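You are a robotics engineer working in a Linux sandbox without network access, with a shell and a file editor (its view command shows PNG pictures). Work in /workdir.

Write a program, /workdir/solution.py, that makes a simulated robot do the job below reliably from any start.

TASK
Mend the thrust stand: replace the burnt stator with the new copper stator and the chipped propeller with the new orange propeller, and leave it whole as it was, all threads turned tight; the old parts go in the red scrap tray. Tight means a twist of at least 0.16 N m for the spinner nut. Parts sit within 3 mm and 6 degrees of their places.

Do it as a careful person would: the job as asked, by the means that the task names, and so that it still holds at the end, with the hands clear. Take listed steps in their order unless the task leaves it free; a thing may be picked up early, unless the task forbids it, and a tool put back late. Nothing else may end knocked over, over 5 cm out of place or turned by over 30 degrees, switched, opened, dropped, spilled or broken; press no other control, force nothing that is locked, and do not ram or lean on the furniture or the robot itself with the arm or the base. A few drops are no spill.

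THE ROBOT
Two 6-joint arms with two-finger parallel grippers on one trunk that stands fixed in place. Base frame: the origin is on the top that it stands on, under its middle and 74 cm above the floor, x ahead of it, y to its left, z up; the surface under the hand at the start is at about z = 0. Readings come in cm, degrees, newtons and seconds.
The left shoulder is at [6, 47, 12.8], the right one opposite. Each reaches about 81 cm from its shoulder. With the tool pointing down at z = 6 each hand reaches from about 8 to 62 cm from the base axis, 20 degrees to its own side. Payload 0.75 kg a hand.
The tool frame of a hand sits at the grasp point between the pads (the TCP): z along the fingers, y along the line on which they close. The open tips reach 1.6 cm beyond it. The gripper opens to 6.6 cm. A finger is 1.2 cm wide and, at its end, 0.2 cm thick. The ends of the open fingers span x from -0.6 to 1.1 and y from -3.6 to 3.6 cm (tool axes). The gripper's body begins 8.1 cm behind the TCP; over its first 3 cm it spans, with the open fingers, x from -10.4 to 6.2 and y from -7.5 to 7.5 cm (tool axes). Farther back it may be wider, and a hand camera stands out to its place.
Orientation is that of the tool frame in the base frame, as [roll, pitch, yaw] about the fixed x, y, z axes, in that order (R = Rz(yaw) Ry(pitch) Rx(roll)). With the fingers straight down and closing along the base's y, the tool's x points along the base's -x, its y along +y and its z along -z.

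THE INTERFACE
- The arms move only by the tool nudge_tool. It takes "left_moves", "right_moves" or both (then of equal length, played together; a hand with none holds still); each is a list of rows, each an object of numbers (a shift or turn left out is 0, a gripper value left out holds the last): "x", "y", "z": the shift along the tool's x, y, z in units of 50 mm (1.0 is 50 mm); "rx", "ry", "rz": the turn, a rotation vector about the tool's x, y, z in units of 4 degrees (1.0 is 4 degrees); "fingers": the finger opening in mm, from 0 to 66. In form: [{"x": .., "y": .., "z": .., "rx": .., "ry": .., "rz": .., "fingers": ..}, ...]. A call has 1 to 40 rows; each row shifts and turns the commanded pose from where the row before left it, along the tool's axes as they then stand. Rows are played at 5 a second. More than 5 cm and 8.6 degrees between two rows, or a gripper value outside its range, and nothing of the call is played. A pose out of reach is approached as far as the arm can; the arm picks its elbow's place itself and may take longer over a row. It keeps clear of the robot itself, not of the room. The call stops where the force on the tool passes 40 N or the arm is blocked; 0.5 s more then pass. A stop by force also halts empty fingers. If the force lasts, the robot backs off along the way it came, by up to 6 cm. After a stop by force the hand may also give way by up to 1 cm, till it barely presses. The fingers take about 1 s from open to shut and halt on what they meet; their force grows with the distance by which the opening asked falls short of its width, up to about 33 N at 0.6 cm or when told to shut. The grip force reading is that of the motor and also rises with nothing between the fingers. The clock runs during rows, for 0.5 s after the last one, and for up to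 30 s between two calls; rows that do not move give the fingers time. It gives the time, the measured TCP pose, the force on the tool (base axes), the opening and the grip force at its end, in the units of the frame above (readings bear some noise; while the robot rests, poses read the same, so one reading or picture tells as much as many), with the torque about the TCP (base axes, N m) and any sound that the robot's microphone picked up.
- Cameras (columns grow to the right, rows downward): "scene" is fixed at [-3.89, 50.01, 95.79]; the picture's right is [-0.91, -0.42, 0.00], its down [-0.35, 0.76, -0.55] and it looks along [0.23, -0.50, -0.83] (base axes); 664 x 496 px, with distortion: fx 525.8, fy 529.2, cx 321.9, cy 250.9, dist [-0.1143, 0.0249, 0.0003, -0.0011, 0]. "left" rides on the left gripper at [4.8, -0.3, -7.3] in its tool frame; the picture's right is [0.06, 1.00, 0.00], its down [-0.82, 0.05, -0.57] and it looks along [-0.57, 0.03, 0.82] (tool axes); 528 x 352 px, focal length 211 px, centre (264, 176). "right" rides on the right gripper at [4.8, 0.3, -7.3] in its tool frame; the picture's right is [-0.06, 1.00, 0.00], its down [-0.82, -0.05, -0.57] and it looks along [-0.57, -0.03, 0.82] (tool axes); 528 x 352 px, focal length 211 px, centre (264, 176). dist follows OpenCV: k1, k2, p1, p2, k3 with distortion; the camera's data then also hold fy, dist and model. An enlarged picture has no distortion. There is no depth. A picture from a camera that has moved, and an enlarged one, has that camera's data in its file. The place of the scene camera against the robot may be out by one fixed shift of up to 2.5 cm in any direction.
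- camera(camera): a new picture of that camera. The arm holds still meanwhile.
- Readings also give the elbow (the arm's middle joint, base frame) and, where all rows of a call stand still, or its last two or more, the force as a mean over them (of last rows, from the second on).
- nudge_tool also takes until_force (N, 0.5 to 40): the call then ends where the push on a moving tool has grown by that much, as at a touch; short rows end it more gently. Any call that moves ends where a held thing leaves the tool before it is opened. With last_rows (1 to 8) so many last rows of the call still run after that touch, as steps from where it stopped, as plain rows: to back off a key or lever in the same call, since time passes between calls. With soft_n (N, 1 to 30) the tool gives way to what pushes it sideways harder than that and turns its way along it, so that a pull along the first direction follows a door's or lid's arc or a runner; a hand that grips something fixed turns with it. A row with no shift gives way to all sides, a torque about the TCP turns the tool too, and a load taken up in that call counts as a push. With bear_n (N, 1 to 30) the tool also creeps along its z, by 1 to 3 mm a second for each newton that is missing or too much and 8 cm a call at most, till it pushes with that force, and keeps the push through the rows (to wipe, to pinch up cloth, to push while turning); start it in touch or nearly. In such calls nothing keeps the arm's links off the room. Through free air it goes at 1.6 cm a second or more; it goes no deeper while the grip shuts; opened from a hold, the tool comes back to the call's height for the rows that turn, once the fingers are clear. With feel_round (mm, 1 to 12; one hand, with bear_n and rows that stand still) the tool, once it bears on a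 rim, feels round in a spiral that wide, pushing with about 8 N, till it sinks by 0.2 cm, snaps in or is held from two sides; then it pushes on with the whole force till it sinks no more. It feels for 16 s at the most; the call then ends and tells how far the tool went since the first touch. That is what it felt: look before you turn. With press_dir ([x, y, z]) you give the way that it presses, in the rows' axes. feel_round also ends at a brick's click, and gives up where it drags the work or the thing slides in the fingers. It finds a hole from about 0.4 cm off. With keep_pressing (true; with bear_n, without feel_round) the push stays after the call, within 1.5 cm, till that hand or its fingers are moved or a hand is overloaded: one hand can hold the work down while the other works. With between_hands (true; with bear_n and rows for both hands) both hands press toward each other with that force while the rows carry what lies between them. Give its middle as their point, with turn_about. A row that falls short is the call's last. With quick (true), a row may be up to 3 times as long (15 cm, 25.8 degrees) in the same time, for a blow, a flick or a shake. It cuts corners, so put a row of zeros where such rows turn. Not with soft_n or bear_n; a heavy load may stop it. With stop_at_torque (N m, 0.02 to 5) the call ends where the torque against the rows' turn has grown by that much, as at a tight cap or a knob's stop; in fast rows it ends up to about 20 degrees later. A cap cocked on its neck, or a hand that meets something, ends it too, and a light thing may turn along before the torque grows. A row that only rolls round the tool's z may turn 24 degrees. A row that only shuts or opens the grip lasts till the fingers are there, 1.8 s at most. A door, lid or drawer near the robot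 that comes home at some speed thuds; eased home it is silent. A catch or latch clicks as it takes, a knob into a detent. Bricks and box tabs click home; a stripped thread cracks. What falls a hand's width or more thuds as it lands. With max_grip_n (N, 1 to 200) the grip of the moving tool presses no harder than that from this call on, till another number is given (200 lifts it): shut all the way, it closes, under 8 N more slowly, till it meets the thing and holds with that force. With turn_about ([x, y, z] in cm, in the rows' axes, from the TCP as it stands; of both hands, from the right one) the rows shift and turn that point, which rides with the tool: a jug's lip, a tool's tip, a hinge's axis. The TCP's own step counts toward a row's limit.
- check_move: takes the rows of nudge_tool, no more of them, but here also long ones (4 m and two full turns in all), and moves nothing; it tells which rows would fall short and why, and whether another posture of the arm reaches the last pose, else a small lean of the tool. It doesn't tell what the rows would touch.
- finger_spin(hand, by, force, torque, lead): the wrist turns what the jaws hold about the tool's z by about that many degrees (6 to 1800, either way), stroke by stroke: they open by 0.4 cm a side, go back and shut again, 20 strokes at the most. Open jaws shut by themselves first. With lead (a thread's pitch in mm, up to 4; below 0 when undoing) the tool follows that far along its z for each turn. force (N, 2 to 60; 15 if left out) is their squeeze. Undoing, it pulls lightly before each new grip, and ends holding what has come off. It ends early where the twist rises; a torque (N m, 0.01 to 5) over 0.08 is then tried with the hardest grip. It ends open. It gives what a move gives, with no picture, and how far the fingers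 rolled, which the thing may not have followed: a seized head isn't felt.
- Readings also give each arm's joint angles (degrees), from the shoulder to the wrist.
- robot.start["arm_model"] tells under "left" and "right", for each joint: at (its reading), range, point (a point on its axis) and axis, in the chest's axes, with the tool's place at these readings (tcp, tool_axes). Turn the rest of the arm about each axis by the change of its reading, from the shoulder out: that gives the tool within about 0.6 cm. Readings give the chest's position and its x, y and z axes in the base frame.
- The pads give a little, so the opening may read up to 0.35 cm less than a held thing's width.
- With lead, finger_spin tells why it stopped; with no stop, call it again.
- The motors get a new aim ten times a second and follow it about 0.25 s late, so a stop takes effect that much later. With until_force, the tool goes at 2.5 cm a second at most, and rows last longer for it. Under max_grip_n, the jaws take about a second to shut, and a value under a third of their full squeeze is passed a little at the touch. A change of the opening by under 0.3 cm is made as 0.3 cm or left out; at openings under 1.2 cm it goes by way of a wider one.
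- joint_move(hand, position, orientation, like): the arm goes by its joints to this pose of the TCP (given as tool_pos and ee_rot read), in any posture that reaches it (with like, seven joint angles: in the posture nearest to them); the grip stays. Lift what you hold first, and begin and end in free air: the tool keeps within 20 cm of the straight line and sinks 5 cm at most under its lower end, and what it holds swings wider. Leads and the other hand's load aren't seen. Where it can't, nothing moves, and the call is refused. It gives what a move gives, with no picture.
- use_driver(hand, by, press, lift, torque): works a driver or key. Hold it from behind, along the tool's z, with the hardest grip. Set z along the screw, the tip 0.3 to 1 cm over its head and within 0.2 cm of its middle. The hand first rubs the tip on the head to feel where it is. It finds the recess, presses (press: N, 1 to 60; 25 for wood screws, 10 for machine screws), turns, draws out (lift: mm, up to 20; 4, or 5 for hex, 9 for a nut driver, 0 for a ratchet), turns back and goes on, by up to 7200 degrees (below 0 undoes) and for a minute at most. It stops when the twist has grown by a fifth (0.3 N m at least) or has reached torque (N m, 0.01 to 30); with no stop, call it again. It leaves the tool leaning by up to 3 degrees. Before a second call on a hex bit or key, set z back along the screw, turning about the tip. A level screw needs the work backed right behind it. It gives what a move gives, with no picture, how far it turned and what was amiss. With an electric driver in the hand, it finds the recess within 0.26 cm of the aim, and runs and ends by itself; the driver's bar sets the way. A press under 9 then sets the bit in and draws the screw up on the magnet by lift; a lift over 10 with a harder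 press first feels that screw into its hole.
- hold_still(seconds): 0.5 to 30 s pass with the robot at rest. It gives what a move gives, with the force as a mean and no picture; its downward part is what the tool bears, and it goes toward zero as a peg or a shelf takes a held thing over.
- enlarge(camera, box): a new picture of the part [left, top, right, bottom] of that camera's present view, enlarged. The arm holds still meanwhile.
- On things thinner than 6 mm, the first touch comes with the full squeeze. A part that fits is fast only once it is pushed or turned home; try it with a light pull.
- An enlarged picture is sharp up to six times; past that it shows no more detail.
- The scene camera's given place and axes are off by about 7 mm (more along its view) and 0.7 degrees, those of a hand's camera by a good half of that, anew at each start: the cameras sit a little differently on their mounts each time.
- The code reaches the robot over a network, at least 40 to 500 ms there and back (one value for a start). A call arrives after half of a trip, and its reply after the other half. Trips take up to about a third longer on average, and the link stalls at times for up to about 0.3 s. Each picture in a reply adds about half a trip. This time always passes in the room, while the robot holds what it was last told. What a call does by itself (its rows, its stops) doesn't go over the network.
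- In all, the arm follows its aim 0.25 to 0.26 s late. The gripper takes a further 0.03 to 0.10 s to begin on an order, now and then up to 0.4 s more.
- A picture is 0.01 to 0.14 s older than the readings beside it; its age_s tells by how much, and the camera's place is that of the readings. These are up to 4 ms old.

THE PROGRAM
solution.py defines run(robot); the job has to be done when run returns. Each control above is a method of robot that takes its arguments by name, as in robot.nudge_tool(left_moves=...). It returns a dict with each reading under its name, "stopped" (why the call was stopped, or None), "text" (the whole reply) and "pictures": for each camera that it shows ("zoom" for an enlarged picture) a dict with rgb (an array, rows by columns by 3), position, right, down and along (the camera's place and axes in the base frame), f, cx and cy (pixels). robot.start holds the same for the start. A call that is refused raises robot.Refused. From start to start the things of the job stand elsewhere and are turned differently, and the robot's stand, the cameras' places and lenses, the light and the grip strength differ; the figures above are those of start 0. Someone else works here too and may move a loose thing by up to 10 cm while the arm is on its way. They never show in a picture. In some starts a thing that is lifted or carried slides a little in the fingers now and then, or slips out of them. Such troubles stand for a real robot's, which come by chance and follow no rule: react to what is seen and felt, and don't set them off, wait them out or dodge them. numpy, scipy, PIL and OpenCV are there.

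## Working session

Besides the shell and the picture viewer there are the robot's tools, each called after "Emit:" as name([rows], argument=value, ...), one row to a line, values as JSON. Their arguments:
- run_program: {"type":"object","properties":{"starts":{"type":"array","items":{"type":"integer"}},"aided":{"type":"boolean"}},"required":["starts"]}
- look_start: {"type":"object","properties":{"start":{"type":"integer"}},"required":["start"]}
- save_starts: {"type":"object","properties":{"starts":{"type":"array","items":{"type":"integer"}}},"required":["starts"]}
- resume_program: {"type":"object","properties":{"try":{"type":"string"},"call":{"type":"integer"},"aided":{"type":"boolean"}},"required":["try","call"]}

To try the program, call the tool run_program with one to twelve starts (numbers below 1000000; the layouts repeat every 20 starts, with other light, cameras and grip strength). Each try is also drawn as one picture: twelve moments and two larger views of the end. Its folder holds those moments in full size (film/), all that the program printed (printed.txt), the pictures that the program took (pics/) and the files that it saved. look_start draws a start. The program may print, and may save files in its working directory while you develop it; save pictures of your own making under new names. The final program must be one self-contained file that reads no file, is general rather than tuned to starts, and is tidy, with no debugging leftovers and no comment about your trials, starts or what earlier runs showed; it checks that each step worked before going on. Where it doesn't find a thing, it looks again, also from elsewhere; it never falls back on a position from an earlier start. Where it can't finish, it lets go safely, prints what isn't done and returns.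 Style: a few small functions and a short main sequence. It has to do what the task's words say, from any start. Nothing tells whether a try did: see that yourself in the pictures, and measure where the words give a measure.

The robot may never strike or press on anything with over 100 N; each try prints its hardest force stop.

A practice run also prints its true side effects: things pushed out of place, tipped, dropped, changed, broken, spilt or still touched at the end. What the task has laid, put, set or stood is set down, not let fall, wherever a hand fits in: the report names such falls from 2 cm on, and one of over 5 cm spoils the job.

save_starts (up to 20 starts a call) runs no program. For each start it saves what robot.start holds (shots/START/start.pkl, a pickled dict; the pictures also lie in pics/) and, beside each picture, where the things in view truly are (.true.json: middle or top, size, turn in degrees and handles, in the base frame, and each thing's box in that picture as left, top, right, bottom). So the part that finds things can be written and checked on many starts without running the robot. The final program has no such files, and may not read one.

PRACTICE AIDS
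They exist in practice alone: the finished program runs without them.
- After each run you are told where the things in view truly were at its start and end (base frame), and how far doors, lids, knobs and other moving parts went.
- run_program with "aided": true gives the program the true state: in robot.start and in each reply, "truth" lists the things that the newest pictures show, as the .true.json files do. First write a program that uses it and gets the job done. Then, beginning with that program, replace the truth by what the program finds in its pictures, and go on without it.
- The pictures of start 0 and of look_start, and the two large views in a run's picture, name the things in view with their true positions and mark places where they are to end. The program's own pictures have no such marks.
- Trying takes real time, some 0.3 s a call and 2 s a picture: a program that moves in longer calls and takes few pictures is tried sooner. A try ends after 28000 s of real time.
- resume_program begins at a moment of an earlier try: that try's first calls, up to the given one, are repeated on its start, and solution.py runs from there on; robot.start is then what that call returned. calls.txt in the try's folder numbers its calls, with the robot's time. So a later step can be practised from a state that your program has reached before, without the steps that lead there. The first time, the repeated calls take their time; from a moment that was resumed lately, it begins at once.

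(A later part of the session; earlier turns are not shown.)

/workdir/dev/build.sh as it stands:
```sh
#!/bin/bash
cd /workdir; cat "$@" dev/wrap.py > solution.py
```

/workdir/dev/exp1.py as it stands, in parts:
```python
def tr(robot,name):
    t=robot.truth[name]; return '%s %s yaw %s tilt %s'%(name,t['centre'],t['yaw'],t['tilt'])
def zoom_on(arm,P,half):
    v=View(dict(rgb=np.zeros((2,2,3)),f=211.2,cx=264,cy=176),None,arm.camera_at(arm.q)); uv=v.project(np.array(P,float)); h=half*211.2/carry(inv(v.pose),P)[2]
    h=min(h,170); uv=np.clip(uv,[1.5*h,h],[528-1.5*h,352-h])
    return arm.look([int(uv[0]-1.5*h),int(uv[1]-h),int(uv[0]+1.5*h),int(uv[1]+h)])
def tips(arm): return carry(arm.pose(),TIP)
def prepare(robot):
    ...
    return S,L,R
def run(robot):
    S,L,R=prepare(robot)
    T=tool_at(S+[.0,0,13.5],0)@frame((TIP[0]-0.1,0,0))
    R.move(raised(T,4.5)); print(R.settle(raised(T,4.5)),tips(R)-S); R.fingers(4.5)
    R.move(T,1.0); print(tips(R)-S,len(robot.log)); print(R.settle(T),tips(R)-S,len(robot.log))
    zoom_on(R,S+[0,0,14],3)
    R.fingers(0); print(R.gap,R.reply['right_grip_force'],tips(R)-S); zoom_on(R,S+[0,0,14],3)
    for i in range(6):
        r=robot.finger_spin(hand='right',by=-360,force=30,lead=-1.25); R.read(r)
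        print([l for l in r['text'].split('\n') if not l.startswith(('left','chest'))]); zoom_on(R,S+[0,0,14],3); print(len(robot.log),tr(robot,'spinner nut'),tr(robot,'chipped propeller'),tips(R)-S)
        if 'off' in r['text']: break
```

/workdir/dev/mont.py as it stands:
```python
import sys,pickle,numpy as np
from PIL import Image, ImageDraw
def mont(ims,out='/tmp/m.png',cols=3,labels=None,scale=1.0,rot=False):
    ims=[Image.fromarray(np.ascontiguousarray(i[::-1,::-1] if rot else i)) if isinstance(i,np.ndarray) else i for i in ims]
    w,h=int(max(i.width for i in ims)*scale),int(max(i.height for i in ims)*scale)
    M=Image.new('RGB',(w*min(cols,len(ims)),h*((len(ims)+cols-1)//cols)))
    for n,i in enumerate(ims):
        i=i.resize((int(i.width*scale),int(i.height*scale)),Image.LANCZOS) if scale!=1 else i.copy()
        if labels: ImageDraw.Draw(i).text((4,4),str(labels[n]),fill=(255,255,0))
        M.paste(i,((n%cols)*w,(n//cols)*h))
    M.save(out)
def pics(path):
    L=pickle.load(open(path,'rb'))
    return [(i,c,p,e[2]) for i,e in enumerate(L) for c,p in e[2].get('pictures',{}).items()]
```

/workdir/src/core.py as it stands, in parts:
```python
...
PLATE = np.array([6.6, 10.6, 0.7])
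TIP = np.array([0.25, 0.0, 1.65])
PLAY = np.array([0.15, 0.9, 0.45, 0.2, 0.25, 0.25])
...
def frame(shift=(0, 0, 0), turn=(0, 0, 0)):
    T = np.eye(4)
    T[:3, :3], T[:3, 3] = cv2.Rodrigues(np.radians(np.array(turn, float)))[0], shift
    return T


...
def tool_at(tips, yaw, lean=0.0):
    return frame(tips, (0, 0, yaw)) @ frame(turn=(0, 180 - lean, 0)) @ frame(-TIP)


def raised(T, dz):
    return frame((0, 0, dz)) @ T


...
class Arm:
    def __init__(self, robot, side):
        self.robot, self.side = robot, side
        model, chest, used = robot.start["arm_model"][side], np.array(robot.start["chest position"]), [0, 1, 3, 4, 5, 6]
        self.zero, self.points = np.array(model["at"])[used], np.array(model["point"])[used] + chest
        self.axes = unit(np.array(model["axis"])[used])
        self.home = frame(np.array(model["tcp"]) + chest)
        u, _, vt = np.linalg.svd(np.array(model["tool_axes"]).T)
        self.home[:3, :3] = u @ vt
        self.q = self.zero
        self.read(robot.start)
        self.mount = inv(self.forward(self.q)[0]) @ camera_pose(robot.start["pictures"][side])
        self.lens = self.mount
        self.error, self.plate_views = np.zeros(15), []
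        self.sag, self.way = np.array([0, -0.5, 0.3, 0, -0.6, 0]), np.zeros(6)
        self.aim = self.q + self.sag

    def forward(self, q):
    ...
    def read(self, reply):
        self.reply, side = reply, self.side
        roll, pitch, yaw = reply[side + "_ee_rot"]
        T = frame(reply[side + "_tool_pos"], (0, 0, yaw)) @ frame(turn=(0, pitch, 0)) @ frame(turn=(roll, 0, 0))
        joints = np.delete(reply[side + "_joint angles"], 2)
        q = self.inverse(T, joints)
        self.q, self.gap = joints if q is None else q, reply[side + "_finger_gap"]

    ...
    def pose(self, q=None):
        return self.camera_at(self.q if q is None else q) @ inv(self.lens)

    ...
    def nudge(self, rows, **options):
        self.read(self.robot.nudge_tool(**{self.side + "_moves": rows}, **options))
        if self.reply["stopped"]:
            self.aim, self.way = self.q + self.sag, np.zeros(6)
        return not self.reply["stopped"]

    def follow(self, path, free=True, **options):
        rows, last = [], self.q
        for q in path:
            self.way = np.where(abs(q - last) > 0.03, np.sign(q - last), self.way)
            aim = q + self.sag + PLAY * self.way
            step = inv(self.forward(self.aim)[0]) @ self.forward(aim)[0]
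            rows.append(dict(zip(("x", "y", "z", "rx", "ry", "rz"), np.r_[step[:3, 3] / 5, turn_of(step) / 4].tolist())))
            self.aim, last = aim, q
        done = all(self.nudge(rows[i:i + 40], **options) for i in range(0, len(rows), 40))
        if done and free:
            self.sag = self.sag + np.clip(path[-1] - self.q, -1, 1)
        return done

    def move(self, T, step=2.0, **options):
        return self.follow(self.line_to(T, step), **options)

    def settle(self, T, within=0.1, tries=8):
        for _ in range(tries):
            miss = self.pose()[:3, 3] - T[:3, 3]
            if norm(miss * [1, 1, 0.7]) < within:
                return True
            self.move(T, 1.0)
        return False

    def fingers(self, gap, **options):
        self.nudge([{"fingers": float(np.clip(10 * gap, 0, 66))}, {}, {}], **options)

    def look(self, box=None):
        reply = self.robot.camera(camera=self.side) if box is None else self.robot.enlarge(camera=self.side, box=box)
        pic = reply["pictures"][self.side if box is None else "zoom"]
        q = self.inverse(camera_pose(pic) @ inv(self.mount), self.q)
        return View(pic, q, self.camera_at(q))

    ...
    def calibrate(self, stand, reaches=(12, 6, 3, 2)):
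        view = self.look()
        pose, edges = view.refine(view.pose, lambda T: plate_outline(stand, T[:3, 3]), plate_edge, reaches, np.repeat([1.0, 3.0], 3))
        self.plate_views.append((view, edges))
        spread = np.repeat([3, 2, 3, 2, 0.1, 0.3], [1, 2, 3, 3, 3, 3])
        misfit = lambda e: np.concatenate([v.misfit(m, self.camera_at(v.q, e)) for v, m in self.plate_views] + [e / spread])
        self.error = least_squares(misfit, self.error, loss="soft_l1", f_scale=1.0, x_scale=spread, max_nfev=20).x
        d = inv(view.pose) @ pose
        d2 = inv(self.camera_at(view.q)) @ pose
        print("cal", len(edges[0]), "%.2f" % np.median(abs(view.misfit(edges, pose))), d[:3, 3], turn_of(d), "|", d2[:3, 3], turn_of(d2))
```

View /tmp/m.png

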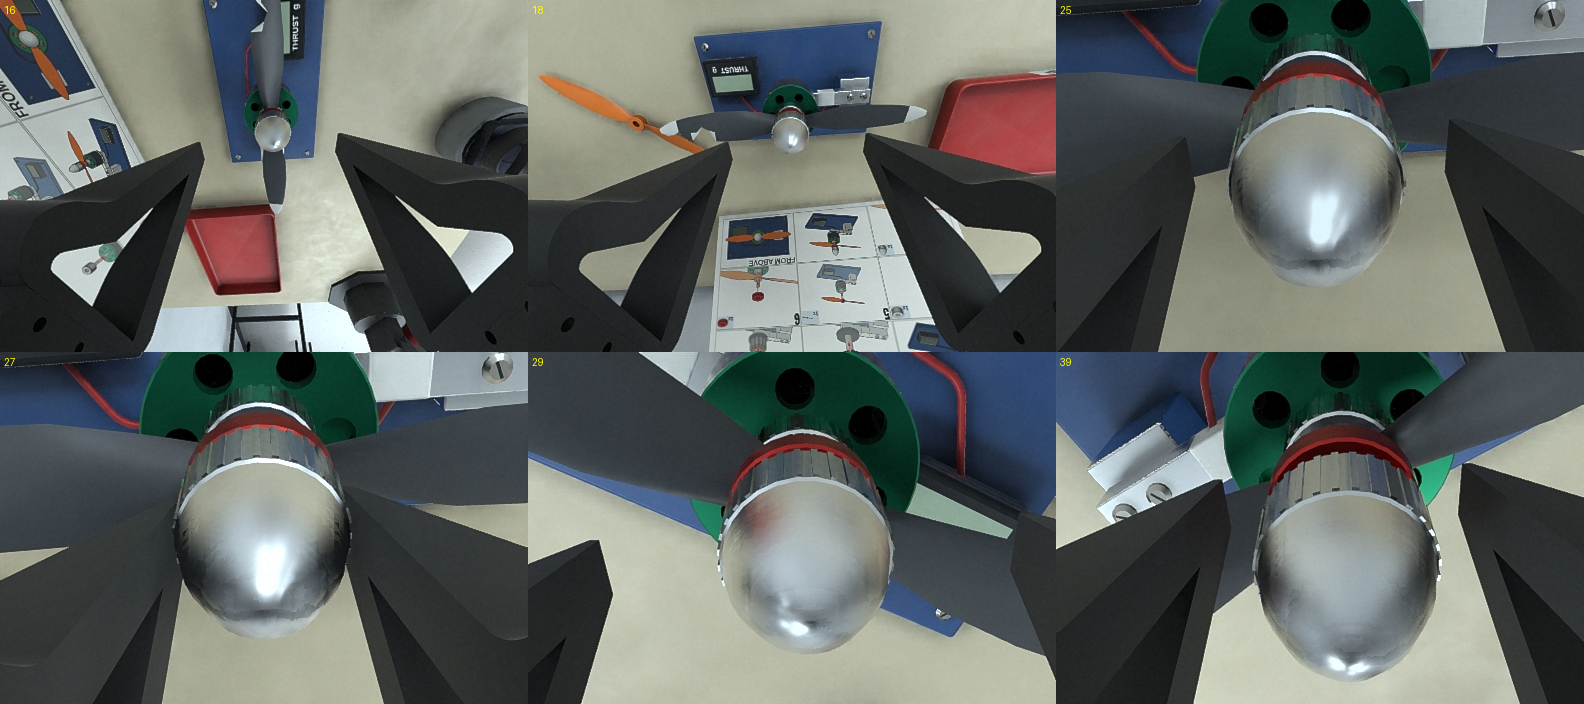

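```bash
cd /workdir && python3 - <<'E'
s=open('src/core.py').read()
s=s.replace("""        self.sag, self.way = np.array([0, -0.5, 0.3, 0, -0.6, 0]), np.zeros(6)
        self.aim = self.q + self.sag
""","""        self.aim, self.way = self.q, np.zeros(6)
""")
s=s.replace("self.aim, self.way = self.q + self.sag, np.zeros(6)","self.aim, self.way = self.q, np.zeros(6)")
s=s.replace("aim = q + self.sag + PLAY * self.way","aim = q + PLAY * self.way")
s=s.replace("self.sag = self.sag + np.clip(path[-1] - self.q, -1, 1)","self.aim = self.aim - np.clip(path[-1] - self.q, -1, 1)")
s=s.replace("""    def fingers(self, gap""","""    def roll(self, angle, pace=20, **options):
        n = int(abs(angle) / pace) + 1
        self.aim = self.aim + [0, 0, 0, 0, 0, angle]
        return self.nudge([{"rz": float(angle / n / 4)}] * n, **options)

    def fingers(self, gap""")
s=s[:s.index("        d = inv(view.pose) @ pose")]
open('src/core.py','w').write(s)
e=open('dev/exp1.py').read()
open('dev/common.py','w').write(e[:e.index('def run(robot)')])
E
cat > dev/exp2.py <<'E'

def spots(robot,S,n):
    T=robot.truth; st=np.array(T['new copper stator']['centre'][:2]); pr=T['new orange propeller']; a=np.radians(pr['yaw'])
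    obs=[st]+[np.array(pr['centre'][:2])+s*np.array([np.cos(a),np.sin(a)]) for s in range(-10,11,2)]
    out=[]
    for p in sorted(((x,y) for x in range(14,44,2) for y in range(-44,-10,2)),key=lambda p:norm(np.subtract(p,(24,-22)))):
        p=np.array(p,float)
        if norm(np.maximum(abs(p-S[:2])-PLATE[:2],0))>6 and min(norm(p-o) for o in obs)>7 and norm(p-[6,-47])>22:
            obs.append(p); out.append(np.r_[p,0])
    return out[:n]
def on_axis(P,yaw,x=0.25): return tool_at(P,yaw)@frame((TIP[0]-x,0,0))
def say(robot,R,S,txt,*names): print(len(robot.log)-1,txt,'tips',tips(R)-S,'gap',R.gap,'F',R.reply['right_force'],*[tr(robot,n) for n in names])
def run(robot):
    S,L,R=prepare(robot); P=spots(robot,S,6); print(P)
    T=on_axis(S+[0,0,13.6],-100,0.0)
    R.move(raised(T,4.5)); R.settle(raised(T,4.5)); R.fingers(4.2); print(R.q)
    for i in range(12):
        R.move(T,1.0); R.settle(T); say(robot,R,S,'at')
        R.fingers(0); say(robot,R,S,'shut')
        R.roll(-300,12 if i==0 else 20); say(robot,R,S,'rolled'); print(R.reply['right_moment'])
        z=tips(R)[2]
        if i>=3:
            U=R.pose(); U[:3,3]=T[:3,3]; R.move(raised(U,1.2),1.0,free=False)
        zoom_on(R,S+[0,0,14],3.5); say(robot,R,S,'pulled','spinner nut')
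        if robot.truth['spinner nut']['centre'][2]>14.9+0.11*(i+1)+0.4: break
        if i>=3: R.move(U,1.0,free=False)
        R.fingers(4.2); R.roll(300); say(robot,R,S,'back'); T=raised(T,0.1)
    R.move(raised(U,5)); zoom_on(R,tips(R),3.5); zoom_on(R,S+[0,0,14],2.5); say(robot,R,S,'up','spinner nut')
    def put(P,h,yaw,name):
        T=on_axis(P+[0,0,h],yaw); R.move(raised(T,19)); R.move(raised(T,2)); R.settle(raised(T,2)); zoom_on(R,tips(R),4); say(robot,R,S,'over',name)
        R.move(raised(T,-0.2),0.5,free=False); zoom_on(R,tips(R),4); say(robot,R,S,'down',name); R.fingers(min(R.gap+1.5,6.6)); R.move(raised(T,5),1.0); zoom_on(R,P,4); say(robot,R,S,'left',name); R.move(raised(T,19))
    put(P[0],0.4,0,'spinner nut')
    for k,(name,z,w,yaw) in enumerate((('red prop washer',12.4,2.8,90),('chipped propeller',11.3,2.2,90),('knurled drive hub',10.1,2.4,90),('motor bell',6.8,5.2,90),('burnt stator',6.6,4.2,90))):
        h={0:0.1,1:0.1,2:0.3,3:1.5,4:0.8}[k]
        T=on_axis(S+[0,0,z+h],yaw); H=on_axis(S+[0,0,17],yaw)
        R.move(raised(H,2)); R.fingers(min(w+1.6,6.6)); R.move(H); R.settle(H); zoom_on(R,S+[0,0,z+1],3.5); R.move(T,1.0); R.settle(T); zoom_on(R,S+[0,0,z+1],3.5); say(robot,R,S,'at',name)
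        R.fingers(0); say(robot,R,S,'shut'); R.move(raised(H,h+1),0.5); zoom_on(R,tips(R),3.5); say(robot,R,S,'lifted',name)
        if k==1:
            R.move(raised(H,5)); break_yaw=90
        put(P[k+1],h,yaw,name) if k!=1 else put(np.array([20,12,0.]),h,0,name)
    for lean,z in ((0,19),(30,14)):
        R.move(tool_at(S+[-1-lean*0.2,0,z],0,lean)); zoom_on(R,S+[0,0,10],6); zoom_on(R,S+[0,0,13.5],1.8); zoom_on(R,S+[0,0,8],3)
E
dev/build.sh src/core.py dev/common.py dev/exp2.py; python3 -c "
import json,glob
for s in (0,5,10):
    import pickle
    d=json.load(open(glob.glob('shots/%d/pics/*scene.true.json'%s)[0]))
    print([(t['name'],t.get('centre')) for t in (d if isinstance(d,list) else d['things']) if 'tray' in t['name'] or 'new' in t['name']])
"
```

```text
[('new copper stator', [15.0, -18.6, 1.2]), ('new orange propeller', [32.9, -29.7, 0.6]), ('red scrap tray', None), ('red scrap tray', [38.4, 26.3, 1.5])]
[('new copper stator', [16.3, -36.5, 1.2]), ('new orange propeller', [29.2, -25.9, 0.6]), ('red scrap tray', None), ('red scrap tray', [36.0, 22.4, 1.5])]
[('new copper stator', [15.7, -11.7, 1.2]), ('new orange propeller', [40.4, -37.2, 0.6]), ('red scrap tray', None), ('red scrap tray', [26.4, 26.2, 1.5])]
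```

Emit:
run_program(starts=[0,5,10], aided=true)

```text
start 0: the program ran to its end; ended at 274 s after 156 calls; force stops 1, the hardest at 48 N; side effects: ts hub is still touched; picture: runs/008_start0/film.png
truly, at the start (base frame, cm): new copper stator middle [15.0, -18.6, 1.2], turned 33.0 degrees; motor bell middle [30.0, -8.0, 8.5], turned -90.0 degrees; knurled drive hub middle [30.0, -8.0, 10.7], turned -90.0 degrees; new orange propeller middle [32.9, -29.7, 0.6], turned -126.0 degrees; red prop washer middle [30.0, -8.0, 12.8], turned -90.0 degrees; spinner nut middle [30.0, -8.0, 14.9], turned -90.0 degrees; burnt stator middle [30.0, -8.0, 7.8], turned -90.0 degrees; chipped propeller middle [30.0, -8.0, 11.9], turned -90.0 degrees; red scrap tray top [38.4, 26.3, 0.4], turned -89.0 degrees; red scrap tray middle [38.4, 26.3, 1.5], turned -89.0 degrees; thrust stand leaflet middle [60.5, -1.8, 13.3], turned -87.0 degrees
truly, at the end (base frame, cm): new copper stator middle [15.0, -18.6, 1.2], turned 33.0 degrees; motor bell middle [30.0, -8.0, 8.5], turned -90.0 degrees; knurled drive hub middle [30.2, -7.8, 21.4], turned -93.0 degrees; new orange propeller middle [32.9, -29.7, 0.6], turned -126.0 degrees; red prop washer middle [16.0, -26.0, 0.4], turned -100.0 degrees; spinner nut middle [25.0, -25.8, 1.7], turned -58.0 degrees; burnt stator middle [30.0, -8.0, 7.8], turned -90.0 degrees; chipped propeller middle [30.2, -7.8, 22.6], turned -92.0 degrees; red scrap tray top [38.4, 26.3, 0.4], turned -89.0 degrees; red scrap tray middle [38.4, 26.3, 1.5], turned -89.0 degrees; thrust stand leaflet middle [60.5, -1.8, 13.3], turned -87.0 degrees
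5 F [-1.8, -2.3, -5.4] spinner nut [29.9, -7.8, 16.8] yaw 143.0 tilt 1
95 up tips [  0.37   0.01  19.07] gap 2.55 F [-4.0, -7.3, -4.9] spinner nut [29.9, -7.9, 20.4] yaw 143.0 tilt 2
99 over tips [ -6.00 -18.05   2.43] gap 2.55 F [4.3, 5.2, -2.1] spinner nut [25.0, -26.0, 3.8] yaw -57.0 tilt 1
101 down tips [ -5.99 -17.94   0.38] gap 2.55 F [-1.3, -1.0, 11.5] spinner nut [25.0, -25.9, 1.7] yaw -58.0 tilt 0
104 left tips [ -5.99 -18.02   5.59] gap 4.06 F [-0.2, -0.7, -5.0] spinner nut [25.0, -25.8, 1.7] yaw -58.0 tilt 0
119 at tips [ 0.08 -0.03 12.43] gap 4.38 F [0.7, 2.5, 3.2] red prop washer [30.0, -8.0, 12.8] yaw -90.0 tilt 0
120 shut tips [-0.25  0.14 12.36] gap 2.66 F [-3.6, 2.4, 6.7]
122 lifted tips [ 0.07 -0.06 17.98] gap 2.66 F [-5.9, -8.9, -5.3] red prop washer [30.4, -8.2, 18.4] yaw -97.0 tilt 0
133 over tips [-13.95 -17.99   2.22] gap 2.66 F [3.8, 6.3, -0.4] red prop washer [16.5, -26.1, 2.7] yaw -98.0 tilt 1
135 down tips [-14.21 -17.94   0.12] gap 2.66 F [-1.1, -3.0, 21.4] red prop washer [16.3, -26.1, 0.6] yaw -97.0 tilt 0
   [call 136 nudge_tool stopped: stopped in row 1 (right hand): the force on the tool passed its limit at 48 N (the readings are from after the stop); the commanded pose is now the measured one]
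138 left tips [-14.01 -18.01   5.01] gap 3.53 F [-0.5, -0.1, -5.3] red prop washer [16.0, -26.0, 0.4] yaw -100.0 tilt 0
152 at tips [ 0.01 -0.06 11.36] gap 3.85 F [5.4, 9.7, 0.1] chipped propeller [30.1, -8.0, 11.9] yaw -91.0 tilt 0
153 shut tips [-0.23 -0.09 11.31] gap 2.27 F [2.8, 9.0, 0.4]
155 lifted tips [ 0.08 -0.15 18.14] gap 2.27 F [-5.7, -8.8, -5.4] chipped propeller [30.3, -8.0, 18.7] yaw -93.0 tilt 0
Traceback (most recent call last):
  File "solution.py", line 350, in run
    try: _run(L)
         ~~~~^^^
  File "solution.py", line 322, in run
    put(P[k+1],h,yaw,name) if k!=1 else put(np.array([20,12,0.]),h,0,name)
                                        ~~~^^^^^^^^^^^^^^^^^^^^^^^^^^^^^^^
  File "solution.py", line 312, in put
    T=on_axis(P+[0,0,h],yaw); R.move(raised(T,19)); R.move(raised(T,2)); R.settle(raised(T,2)); zoom_on(R,tips(R),4); say(robot,R,S,'over',name)
                              ~~~~~~^^^^^^^^^^^^^^
  File "solution.py", line 227, in move
    return self.follow(self.line_to(T, step), **options)
                       ~~~~~~~~~~~~^^^^^^^^^
  File "solution.py", line 196, in line_to
    raise Failed("the %s hand cannot reach its goal" % self.side)
<run_path>.Failed: the right hand cannot reach its goal

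start 5: the program ran to its end; ended at 279 s after 150 calls; force stops 1, the hardest at 50 N; side effects: ts hub is still touched; picture: runs/008_start5/film.png
truly, at the start (base frame, cm): new copper stator middle [16.3, -36.5, 1.2], turned -48.0 degrees; motor bell middle [30.0, -8.0, 8.5], turned -90.0 degrees; knurled drive hub middle [30.0, -8.0, 10.7], turned -90.0 degrees; new orange propeller middle [29.2, -25.9, 0.6], turned 162.0 degrees; red prop washer middle [30.0, -8.0, 12.8], turned -90.0 degrees; spinner nut middle [30.0, -8.0, 14.9], turned -90.0 degrees; burnt stator middle [30.0, -8.0, 7.8], turned -90.0 degrees; chipped propeller middle [30.0, -8.0, 11.9], turned -90.0 degrees; red scrap tray top [36.0, 22.4, 0.4], turned -90.0 degrees; thrust stand leaflet middle [58.0, -9.7, 13.3], turned -96.0 degrees; red scrap tray middle [36.0, 22.4, 1.5], turned -90.0 degrees
truly, at the end (base frame, cm): new copper stator middle [16.3, -36.5, 1.2], turned -48.0 degrees; motor bell middle [30.0, -8.0, 8.5], turned -90.0 degrees; knurled drive hub middle [30.5, -8.4, 21.7], turned -99.0 degrees; new orange propeller middle [29.2, -25.9, 0.6], turned 162.0 degrees; red prop washer middle [24.4, -32.3, 0.4], turned -105.0 degrees; spinner nut middle [16.9, -15.7, 1.7], turned 157.0 degrees; burnt stator middle [30.0, -8.0, 7.8], turned -90.0 degrees; chipped propeller middle [30.4, -8.4, 22.8], turned -100.0 degrees; red scrap tray top [36.0, 22.4, 0.4], turned -90.0 degrees; thrust stand leaflet middle [58.0, -9.7, 13.3], turned -96.0 degrees; red scrap tray middle [36.0, 22.4, 1.5], turned -90.0 degrees
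F [-3.6, -8.8, -4.3] spinner nut [29.6, -7.5, 17.1] yaw -4.0 tilt 1
103 up tips [ 0.20 -0.07 19.65] gap 2.48 F [-5.7, -9.7, -2.7] spinner nut [29.7, -7.5, 20.9] yaw -4.0 tilt 1
109 over tips [-13.97  -8.09   2.38] gap 2.48 F [-1.3, -0.2, -5.9] spinner nut [16.8, -15.9, 3.6] yaw 157.0 tilt 1
111 down tips [-13.98  -7.94   0.54] gap 2.48 F [0.5, -2.6, 14.2] spinner nut [16.9, -15.7, 1.7] yaw 157.0 tilt 1
114 left tips [-14.11  -7.95   5.23] gap 4.0 F [0.6, 0.1, -6.2] spinner nut [16.9, -15.7, 1.7] yaw 157.0 tilt 0
126 at tips [  0.06   0.03  12.45] gap 4.4 F [2.9, 2.4, -1.3] red prop washer [30.0, -8.0, 12.8] yaw -90.0 tilt 0
127 shut tips [-0.50  0.36 12.58] gap 2.52 F [-2.7, 2.7, 0.0]
129 lifted tips [ 0.02 -0.15 18.04] gap 2.52 F [-0.8, 0.1, -3.7] red prop washer [30.5, -8.5, 18.3] yaw -104.0 tilt 0
132 over tips [ -6.03 -24.06   2.07] gap 2.52 F [1.0, 0.3, 2.9] red prop washer [24.8, -32.4, 2.4] yaw -105.0 tilt 1
134 down tips [ -6.03 -23.91   0.17] gap 2.48 F [-3.4, -3.1, 25.1] red prop washer [24.8, -32.3, 0.5] yaw -104.0 tilt 0
   [call 135 nudge_tool stopped: stopped in row 1 (right hand): the force on the tool passed its limit at 50 N (the readings are from after the stop); the commanded pose is now the measured one]
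137 left tips [ -6.10 -24.10   4.95] gap 3.11 F [0.4, 1.1, -5.4] red prop washer [24.4, -32.3, 0.4] yaw -105.0 tilt 0
146 at tips [-0.05 -0.04 11.35] gap 3.81 F [-4.3, -6.6, -1.2] chipped propeller [30.1, -8.0, 11.9] yaw -91.0 tilt 0
147 shut tips [-0.47  0.17 11.29] gap 2.18 F [-8.4, -8.6, -0.2]
149 lifted tips [-0.24  0.07 17.64] gap 2.18 F [2.2, 3.3, -3.0] chipped propeller [30.3, -8.2, 18.4] yaw -100.0 tilt 1
Traceback (most recent call last):
  File "solution.py", line 350, in run
    try: _run(L)
         ~~~~^^^
  File "solution.py", line 322, in run
    put(P[k+1],h,yaw,name) if k!=1 else put(np.array([20,12,0.]),h,0,name)
                                        ~~~^^^^^^^^^^^^^^^^^^^^^^^^^^^^^^^
  File "solution.py", line 312, in put
    T=on_axis(P+[0,0,h],yaw); R.move(raised(T,19)); R.move(raised(T,2)); R.settle(raised(T,2)); zoom_on(R,tips(R),4); say(robot,R,S,'over',name)
                              ~~~~~~^^^^^^^^^^^^^^
  File "solution.py", line 227, in move
    return self.follow(self.line_to(T, step), **options)
                       ~~~~~~~~~~~~^^^^^^^^^
  File "solution.py", line 196, in line_to
    raise Failed("the %s hand cannot reach its goal" % self.side)
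<run_path>.Failed: the right hand cannot reach its goal

start 10: the program ran to its end; ended at 239 s after 152 calls; force stops 0; side effects: ts chipped propeller is still touched; picture: runs/008_start10/film.png
truly, at the start (base frame, cm): new copper stator middle [15.7, -11.7, 1.2], turned -22.0 degrees; motor bell middle [30.0, -8.0, 8.5], turned -90.0 degrees; knurled drive hub middle [30.0, -8.0, 10.7], turned -90.0 degrees; new orange propeller middle [40.4, -37.2, 0.6], turned 168.0 degrees; red prop washer middle [30.0, -8.0, 12.8], turned -90.0 degrees; spinner nut middle [30.0, -8.0, 14.9], turned -90.0 degrees; burnt stator middle [30.0, -8.0, 7.8], turned -90.0 degrees; chipped propeller middle [30.0, -8.0, 11.9], turned -90.0 degrees; red scrap tray top [26.4, 26.2, 0.4], turned -91.0 degrees; red scrap tray middle [26.4, 26.2, 1.5], turned -91.0 degrees; thrust stand leaflet middle [63.4, -3.7, 13.3], turned -89.0 degrees
truly, at the end (base frame, cm): new copper stator middle [15.7, -11.7, 1.2], turned -22.0 degrees; motor bell middle [30.0, -8.0, 8.5], turned -90.0 degrees; knurled drive hub middle [30.0, -8.0, 10.7], turned -90.0 degrees; new orange propeller middle [40.4, -37.2, 0.6], turned 168.0 degrees; red prop washer middle [18.3, -22.6, 0.4], turned -107.0 degrees; spinner nut middle [25.0, -25.7, 1.7], turned -83.0 degrees; burnt stator middle [30.0, -8.0, 7.8], turned -90.0 degrees; chipped propeller middle [30.3, -8.1, 22.3], turned -98.0 degrees; red scrap tray top [26.4, 26.2, 0.4], turned -91.0 degrees; red scrap tray middle [26.4, 26.2, 1.5], turned -91.0 degrees; thrust stand leaflet middle [63.4, -3.7, 13.3], turned -89.0 degrees
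ips [  0.00   0.21  14.25] gap 2.62 F [4.5, 6.0, 0.7]
98 rolled tips [ 0.19 -0.26 14.50] gap 2.62 F [0.8, -1.9, -1.6]
[0.08, -0.08, -0.01]
100 pulled tips [ 0.12 -0.02 15.53] gap 2.62 F [-5.4, -8.5, -3.3] spinner nut [29.8, -7.8, 16.9] yaw 115.0 tilt 1
103 up tips [  0.08   0.09  19.45] gap 2.62 F [-4.6, -8.9, -4.7] spinner nut [29.7, -7.7, 20.8] yaw 115.0 tilt 1
109 over tips [ -6.00 -18.03   2.46] gap 2.62 F [3.3, 3.0, -3.0] spinner nut [24.8, -26.0, 3.9] yaw -84.0 tilt 0
111 down tips [ -5.88 -17.77   0.27] gap 2.62 F [0.1, 0.1, 11.8] spinner nut [25.0, -25.7, 1.7] yaw -83.0 tilt 1
114 left tips [ -5.89 -17.81   5.53] gap 4.13 F [0.4, -0.5, -5.8] spinner nut [25.0, -25.7, 1.7] yaw -83.0 tilt 0
125 at tips [ 0.09 -0.01 12.55] gap 4.44 F [-2.6, -2.4, 0.3] red prop washer [30.0, -8.0, 12.8] yaw -90.0 tilt 0
126 shut tips [-0.27  0.32 12.53] gap 2.55 F [-4.9, 0.3, 0.9]
128 lifted tips [ 0.08 -0.11 17.88] gap 2.55 F [-5.5, -7.0, -5.9] red prop washer [30.4, -8.5, 18.1] yaw -106.0 tilt 1
132 over tips [-12.01 -14.04   2.11] gap 2.55 F [3.1, 5.9, -1.8] red prop washer [18.4, -22.5, 2.4] yaw -105.0 tilt 1
134 down tips [-12.17 -14.10   0.14] gap 2.55 F [-0.9, -1.2, 17.9] red prop washer [18.3, -22.6, 0.4] yaw -105.0 tilt 1
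137 left tips [-11.91 -14.11   5.17] gap 4.03 F [-0.1, -0.5, -4.1] red prop washer [18.3, -22.6, 0.4] yaw -107.0 tilt 0
148 at tips [  0.02   0.01  11.42] gap 3.74 F [-1.5, -1.3, -3.1] chipped propeller [30.1, -8.0, 11.9] yaw -91.0 tilt 0
149 shut tips [-0.27  0.23 11.62] gap 1.85 F [-4.9, -3.2, -0.6]
151 lifted tips [ 0.11 -0.06 18.10] gap 1.85 F [-0.6, -1.9, -4.0] chipped propeller [30.4, -8.3, 18.4] yaw -98.0 tilt 1
Traceback (most recent call last):
  File "solution.py", line 350, in run
    try: _run(L)
         ~~~~^^^
  File "solution.py", line 322, in run
    put(P[k+1],h,yaw,name) if k!=1 else put(np.array([20,12,0.]),h,0,name)
                                        ~~~^^^^^^^^^^^^^^^^^^^^^^^^^^^^^^^
  File "solution.py", line 312, in put
    T=on_axis(P+[0,0,h],yaw); R.move(raised(T,19)); R.move(raised(T,2)); R.settle(raised(T,2)); zoom_on(R,tips(R),4); say(robot,R,S,'over',name)
                              ~~~~~~^^^^^^^^^^^^^^
  File "solution.py", line 227, in move
    return self.follow(self.line_to(T, step), **options)
                       ~~~~~~~~~~~~^^^^^^^^^
  File "solution.py", line 196, in line_to
    raise Failed("the %s hand cannot reach its goal" % self.side)
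<run_path>.Failed: the right hand cannot reach its goal
```

```bash
cd /workdir && cut -c1-170 runs/008_start0/printed.txt | head -62; python3 -c "
import sys; sys.path.insert(0,'dev')
from mont import *
P=pics('runs/008_start0/log.pkl')
sel=[p for p in P if p[0]>88]
print([(p[0],p[1]) for p in sel])
mont([p[2]['rgb'] for p in sel],labels=[p[0] for p in sel],cols=4,scale=0.85)
"
```

```text
fingers (72, np.float64(0.1694307883124735)) [-0.16 -0.15 -0.59]
err [ 0.22 -0.18  0.84 -1.15 -3.55 -0.79 -1.22 -0.02  0.06  0.15  0.05 -0.18 -0.08 -0.11 -0.20]
[array([ 24.00, -26.00,   0.00]), array([ 16.00, -26.00,   0.00]), array([ 40.00, -32.00,   0.00]), array([ 36.00, -38.00,   0.00]), array([ 32.00, -44.00,   0.00]), arra
[  57.16   21.15   66.85    1.03   94.84  158.32]
23 at tips [  0.01   0.21  13.56] gap 4.2 F [5.0, 7.7, 1.2]
24 shut tips [  0.07   0.25  13.51] gap 2.59 F [6.6, 10.0, 2.0]
25 rolled tips [ 0.30 -0.20 13.62] gap 2.55 F [5.1, 3.1, -0.3]
[-0.07, -0.06, 0.0]
26 pulled tips [ 0.30 -0.20 13.62] gap 2.55 F [5.1, 3.1, -0.3] spinner nut [30.0, -8.0, 15.0] yaw -148.0 tilt 0
28 back tips [-0.17  0.20 13.73] gap 4.17 F [1.9, 2.4, -0.1]
30 at tips [  0.05   0.30  13.75] gap 4.17 F [-4.6, -5.8, -1.2]
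31 shut tips [  0.06   0.32  13.76] gap 2.66 F [-6.0, -7.5, 0.2]
32 rolled tips [ 0.29 -0.14 13.80] gap 2.62 F [-0.5, -0.5, 7.3]
[-0.23, -0.05, -0.02]
33 pulled tips [ 0.29 -0.14 13.80] gap 2.62 F [-0.5, -0.5, 7.3] spinner nut [30.0, -8.0, 15.1] yaw 144.0 tilt 0
35 back tips [  0.24   0.34  13.72] gap 4.23 F [-2.1, -3.1, -0.7]
37 at tips [-0.03  0.24 13.82] gap 4.23 F [0.2, -0.6, -4.5]
38 shut tips [  0.07   0.31  13.97] gap 2.52 F [1.7, 1.5, -4.0]
39 rolled tips [ 0.36 -0.18 14.02] gap 2.48 F [3.7, 2.1, 0.1]
[-0.24, -0.07, -0.02]
40 pulled tips [ 0.36 -0.18 14.02] gap 2.48 F [3.7, 2.1, 0.1] spinner nut [30.0, -8.0, 15.2] yaw 85.0 tilt 0
42 back tips [-0.03  0.53 14.36] gap 4.2 F [5.2, 7.2, 0.8]
51 at tips [  0.08   0.23  13.83] gap 4.2 F [0.0, 0.6, -3.3]
52 shut tips [  0.06   0.21  13.87] gap 2.62 F [3.2, 4.9, -1.3]
53 rolled tips [ 0.29 -0.19 14.03] gap 2.62 F [-2.8, -3.4, -8.9]
[-0.04, -0.13, -0.05]
55 pulled tips [ 0.27 -0.21 14.07] gap 2.62 F [-6.2, -12.6, -9.2] spinner nut [30.0, -8.0, 15.3] yaw 28.0 tilt 0
58 back tips [-0.05  0.39 13.93] gap 4.23 F [2.5, 3.2, -0.1]
59 at tips [  0.02   0.27  13.99] gap 4.23 F [-0.2, -1.2, -5.4]
60 shut tips [  0.05   0.27  14.22] gap 2.66 F [2.2, 3.8, -0.7]
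61 rolled tips [ 0.37 -0.14 14.31] gap 2.62 F [1.2, 0.9, -6.4]
[-0.03, -0.05, -0.07]
63 pulled tips [ 0.36 -0.15 14.32] gap 2.62 F [-4.0, -11.2, -9.5] spinner nut [30.0, -8.0, 15.4] yaw -34.0 tilt 0
66 back tips [-0.03  0.39 14.17] gap 4.23 F [2.8, 3.8, 0.1]
67 at tips [  0.00   0.28  14.19] gap 4.23 F [-3.5, -5.0, -2.4]
68 shut tips [  0.03   0.21  14.18] gap 2.48 F [-5.4, -7.4, 1.2]
69 rolled tips [ 0.27 -0.17 14.24] gap 2.48 F [-2.0, -1.9, 5.2]
[-0.2, -0.08, 0.02]
71 pulled tips [ 0.27 -0.16 14.26] gap 2.48 F [-6.3, -13.3, -14.0] spinner nut [30.0, -8.0, 15.5] yaw -94.0 tilt 0
74 back tips [  0.09   0.24  14.05] gap 4.2 F [0.6, 1.3, -1.4]
75 at tips [  0.09   0.25  14.08] gap 4.2 F [6.8, 9.8, 2.8]
76 shut tips [  0.06   0.23  14.10] gap 2.62 F [5.3, 9.0, -0.6]
77 rolled tips [ 0.30 -0.20 14.23] gap 2.62 F [-0.1, 0.7, -5.5]
[-0.08, -0.13, -0.04]
79 pulled tips [ 0.29 -0.20 14.24] gap 2.62 F [-4.7, -11.5, -10.7] spinner nut [30.0, -8.0, 15.6] yaw -152.0 tilt 0
82 back tips [  0.06   0.23  14.26] gap 4.2 F [2.3, 4.1, 0.0]
88 at tips [-0.02  0.30 14.30] gap 4.2 F [-0.5, -0.5, -3.0]
89 shut tips [  0.03   0.29  14.35] gap 2.62 F [0.1, -1.9, -6.0]
90 rolled tips [ 0.39 -0.09 14.44] gap 2.55 F [1.4, -0.7, -0.7]
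[0.09, -0.12, 0.0]
92 pulled tips [  0.34   0.11  15.54] gap 2.55 F [-1.8, -2.3, -5.4] spinner nut [29.9, -7.8, 16.8] yaw 143.0 tilt 1
95 up tips [  0.37   0.01  19.07] gap 2.55 F [-4.0, -7.3, -4.9] spinner nut [29.9, -7.9, 20.4] yaw 143.0 tilt 2
99 over tips [ -6.00 -18.05   2.43] gap 2.55 F [4.3, 5.2, -2.1] spinner nut [25.0, -26.0, 3.8] yaw -57.0 tilt 1
101 down tips [ -5.99 -17.94   0.38] gap 2.55 F [-1.3, -1.0, 11.5] spinner nut [25.0, -25.9, 1.7] yaw -58.0 tilt 0
104 left tips [ -5.99 -18.02   5.59] gap 4.06 F [-0.2, -0.7, -5.0] spinner nut [25.0, -25.8, 1.7] yaw -58.0 tilt 0
119 at tips [ 0.08 -0.03 12.43] gap 4.38 F [0.7, 2.5, 3.2] red prop washer [30.0, -8.0, 12.8] yaw -90.0 tilt 0
120 shut tips [-0.25  0.14 12.36] gap 2.66 F [-3.6, 2.4, 6.7]
122 lifted tips [ 0.07 -0.06 17.98] gap 2.66 F [-5.9, -8.9, -5.3] red prop washer [30.4, -8.2, 18.4] yaw -97.0 tilt 0
133 over tips [-13.95 -17.99   2.22] gap 2.66 F [3.8, 6.3, -0.4] red prop washer [16.5, -26.1, 2.7] yaw -98.0 tilt 1
135 down tips [-14.21 -17.94   0.12] gap 2.66 F [-1.1, -3.0, 21.4] red prop washer [16.3, -26.1, 0.6] yaw -97.0 tilt 0
   [call 136 nudge_tool stopped: stopped in row 1 (right hand): the force on the tool passed its limit at 48 N (the readings are from after the stop); the commanded pose 
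138 left tips [-14.01 -18.01   5.01] gap 3.53 F [-0.5, -0.1, -5.3] red prop washer [16.0, -26.0, 0.4] yaw -100.0 tilt 0
[(92, 'zoom'), (94, 'zoom'), (95, 'zoom'), (99, 'zoom'), (101, 'zoom'), (104, 'zoom'), (111, 'zoom'), (119, 'zoom'), (122, 'zoom'), (133, 'zoom'), (135, 'zoom'), (138, 'zoom'), (145, 'zoom'), (152, 'zoom'), (155, 'zoom')]
```

View /tmp/m.png

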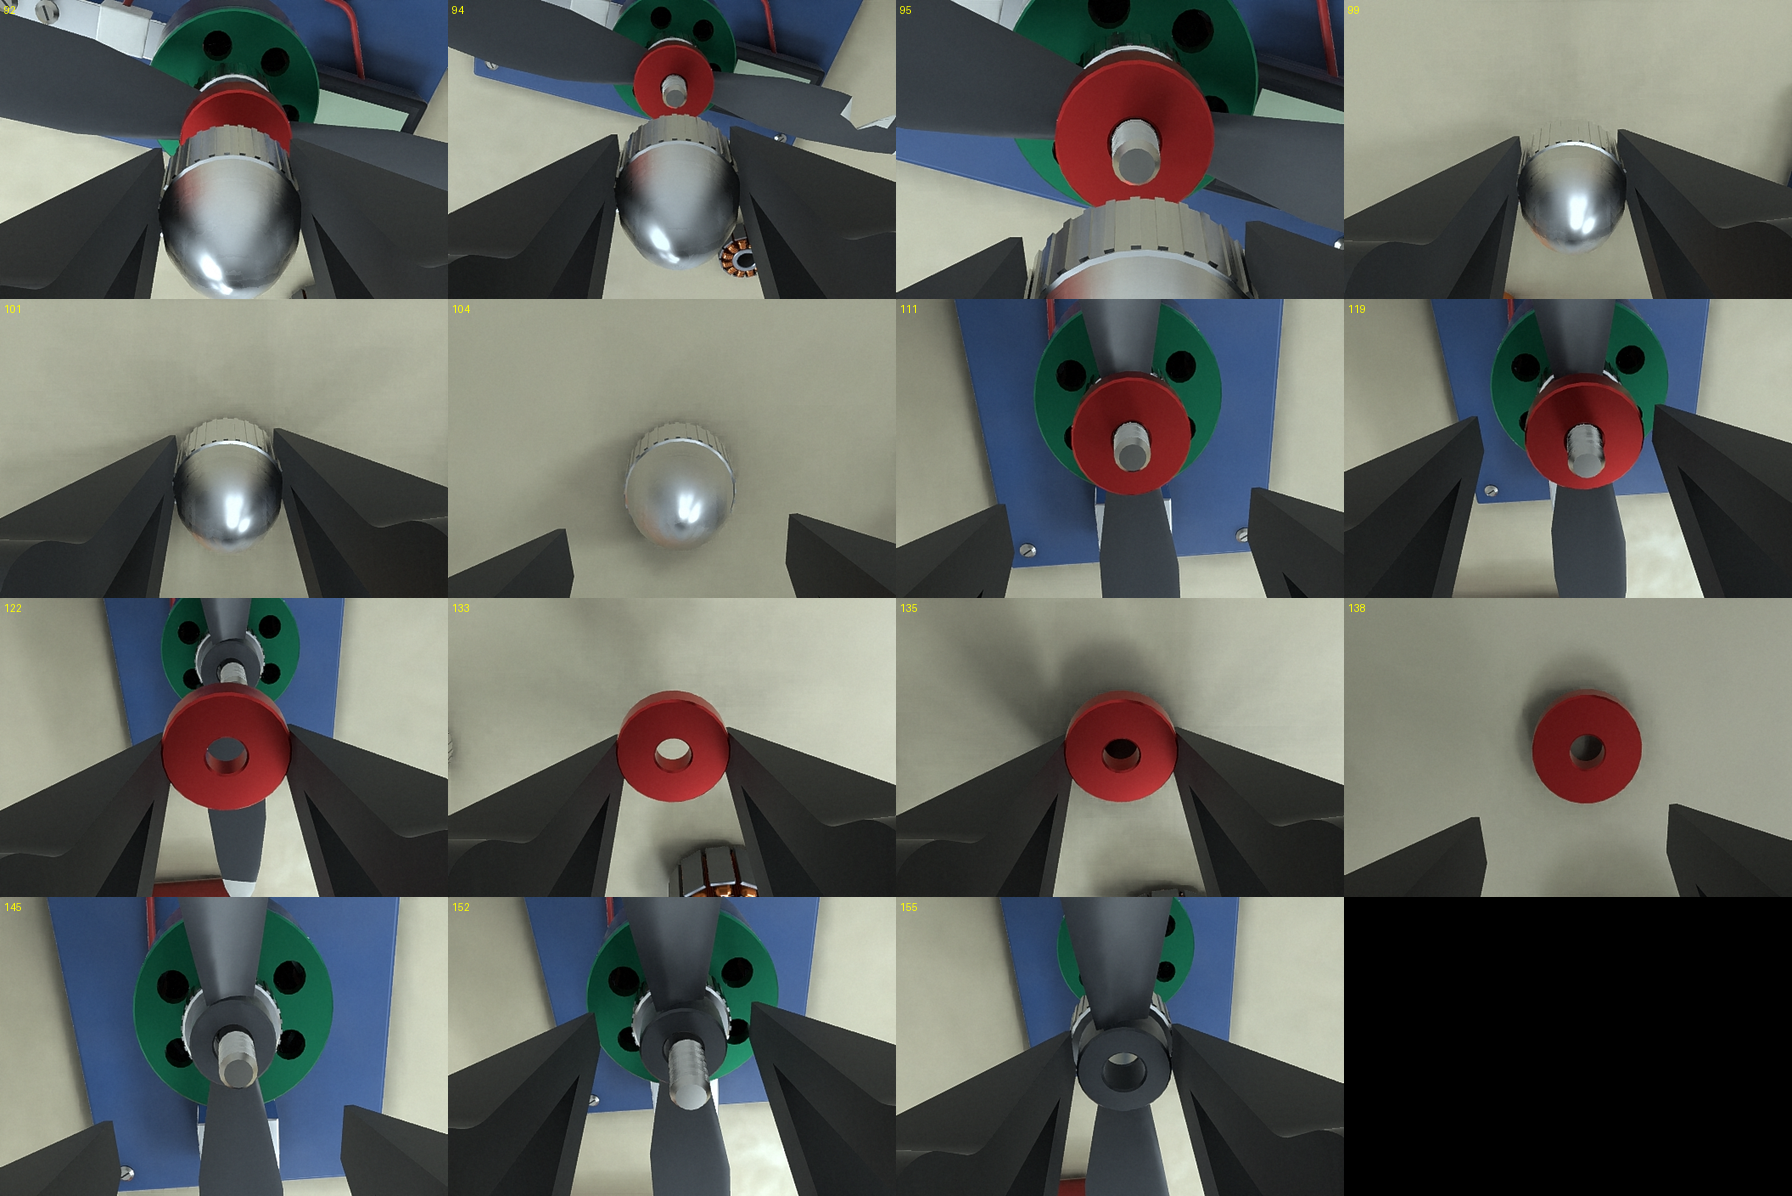

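```bash
cd /workdir && python3 - <<'E'
s=open('dev/exp2.py').read()
s=s.replace("h={0:0.1,1:0.1,2:0.3,3:1.5,4:0.8}[k]","h={0:0.45,1:0.7,2:0.65,3:1.8,4:1.2}[k]")
s=s.replace("np.array([20,12,0.]),h,0,name","np.array([19,4,0.]),h,90,name")
s=s.replace("if i>=3:\n","if i>=6:\n").replace("if i>=3: R","if i>=6: R")
s=s.replace("R.move(raised(T,-0.2),0.5,free=False)","R.move(raised(T,-0.1),0.5,free=False)")
s=s.replace("R.move(raised(T,5),1.0); zoom_on(R,P,4); say(robot,R,S,'left',name); R.move(raised(T,19))","R.move(raised(T,5),1.0); zoom_on(R,P+[0,0,1],3.2); say(robot,R,S,'left',name); R.move(raised(T,19)); R.look(); zoom_on(R,P+[0,0,1],4.2)")
s=s.replace("on_axis(S+[0,0,13.6],-100,0.0)","on_axis(S+[0,0,13.6],-100,0.15)")
s=s.replace("def run(robot):\n    S,L,R=prepare(robot);","def run(robot):\n    S,L,R=prepare(robot); N={n:np.array(robot.truth[n]['centre']) for n in ('new copper stator','new orange propeller')};")
s+="""    for n,p in N.items():
        R.move(tool_at(p*[1,1,0]+[0,0,20],0)); R.look(); zoom_on(R,p,4.2); R.move(tool_at(p*[1,1,0]+[0,0,6],0)); R.look(); zoom_on(R,p,3.2); R.move(tool_at(p*[1,1,0]+[0,0,20],0))
"""
s=s.replace("def say(robot,R,S,txt,*names): print(","def say(robot,R,S,txt,*names): print(file=OUT,*[").replace("*[tr(robot,n) for n in names])","*[tr(robot,n) for n in names]],flush=True)")
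s="OUT=open('out.txt','w')\n"+s
open('dev/exp2.py','w').write(s)
E
dev/build.sh src/core.py dev/common.py dev/exp2.py; python3 -m py_compile solution.py
```

```text
(no output)
```

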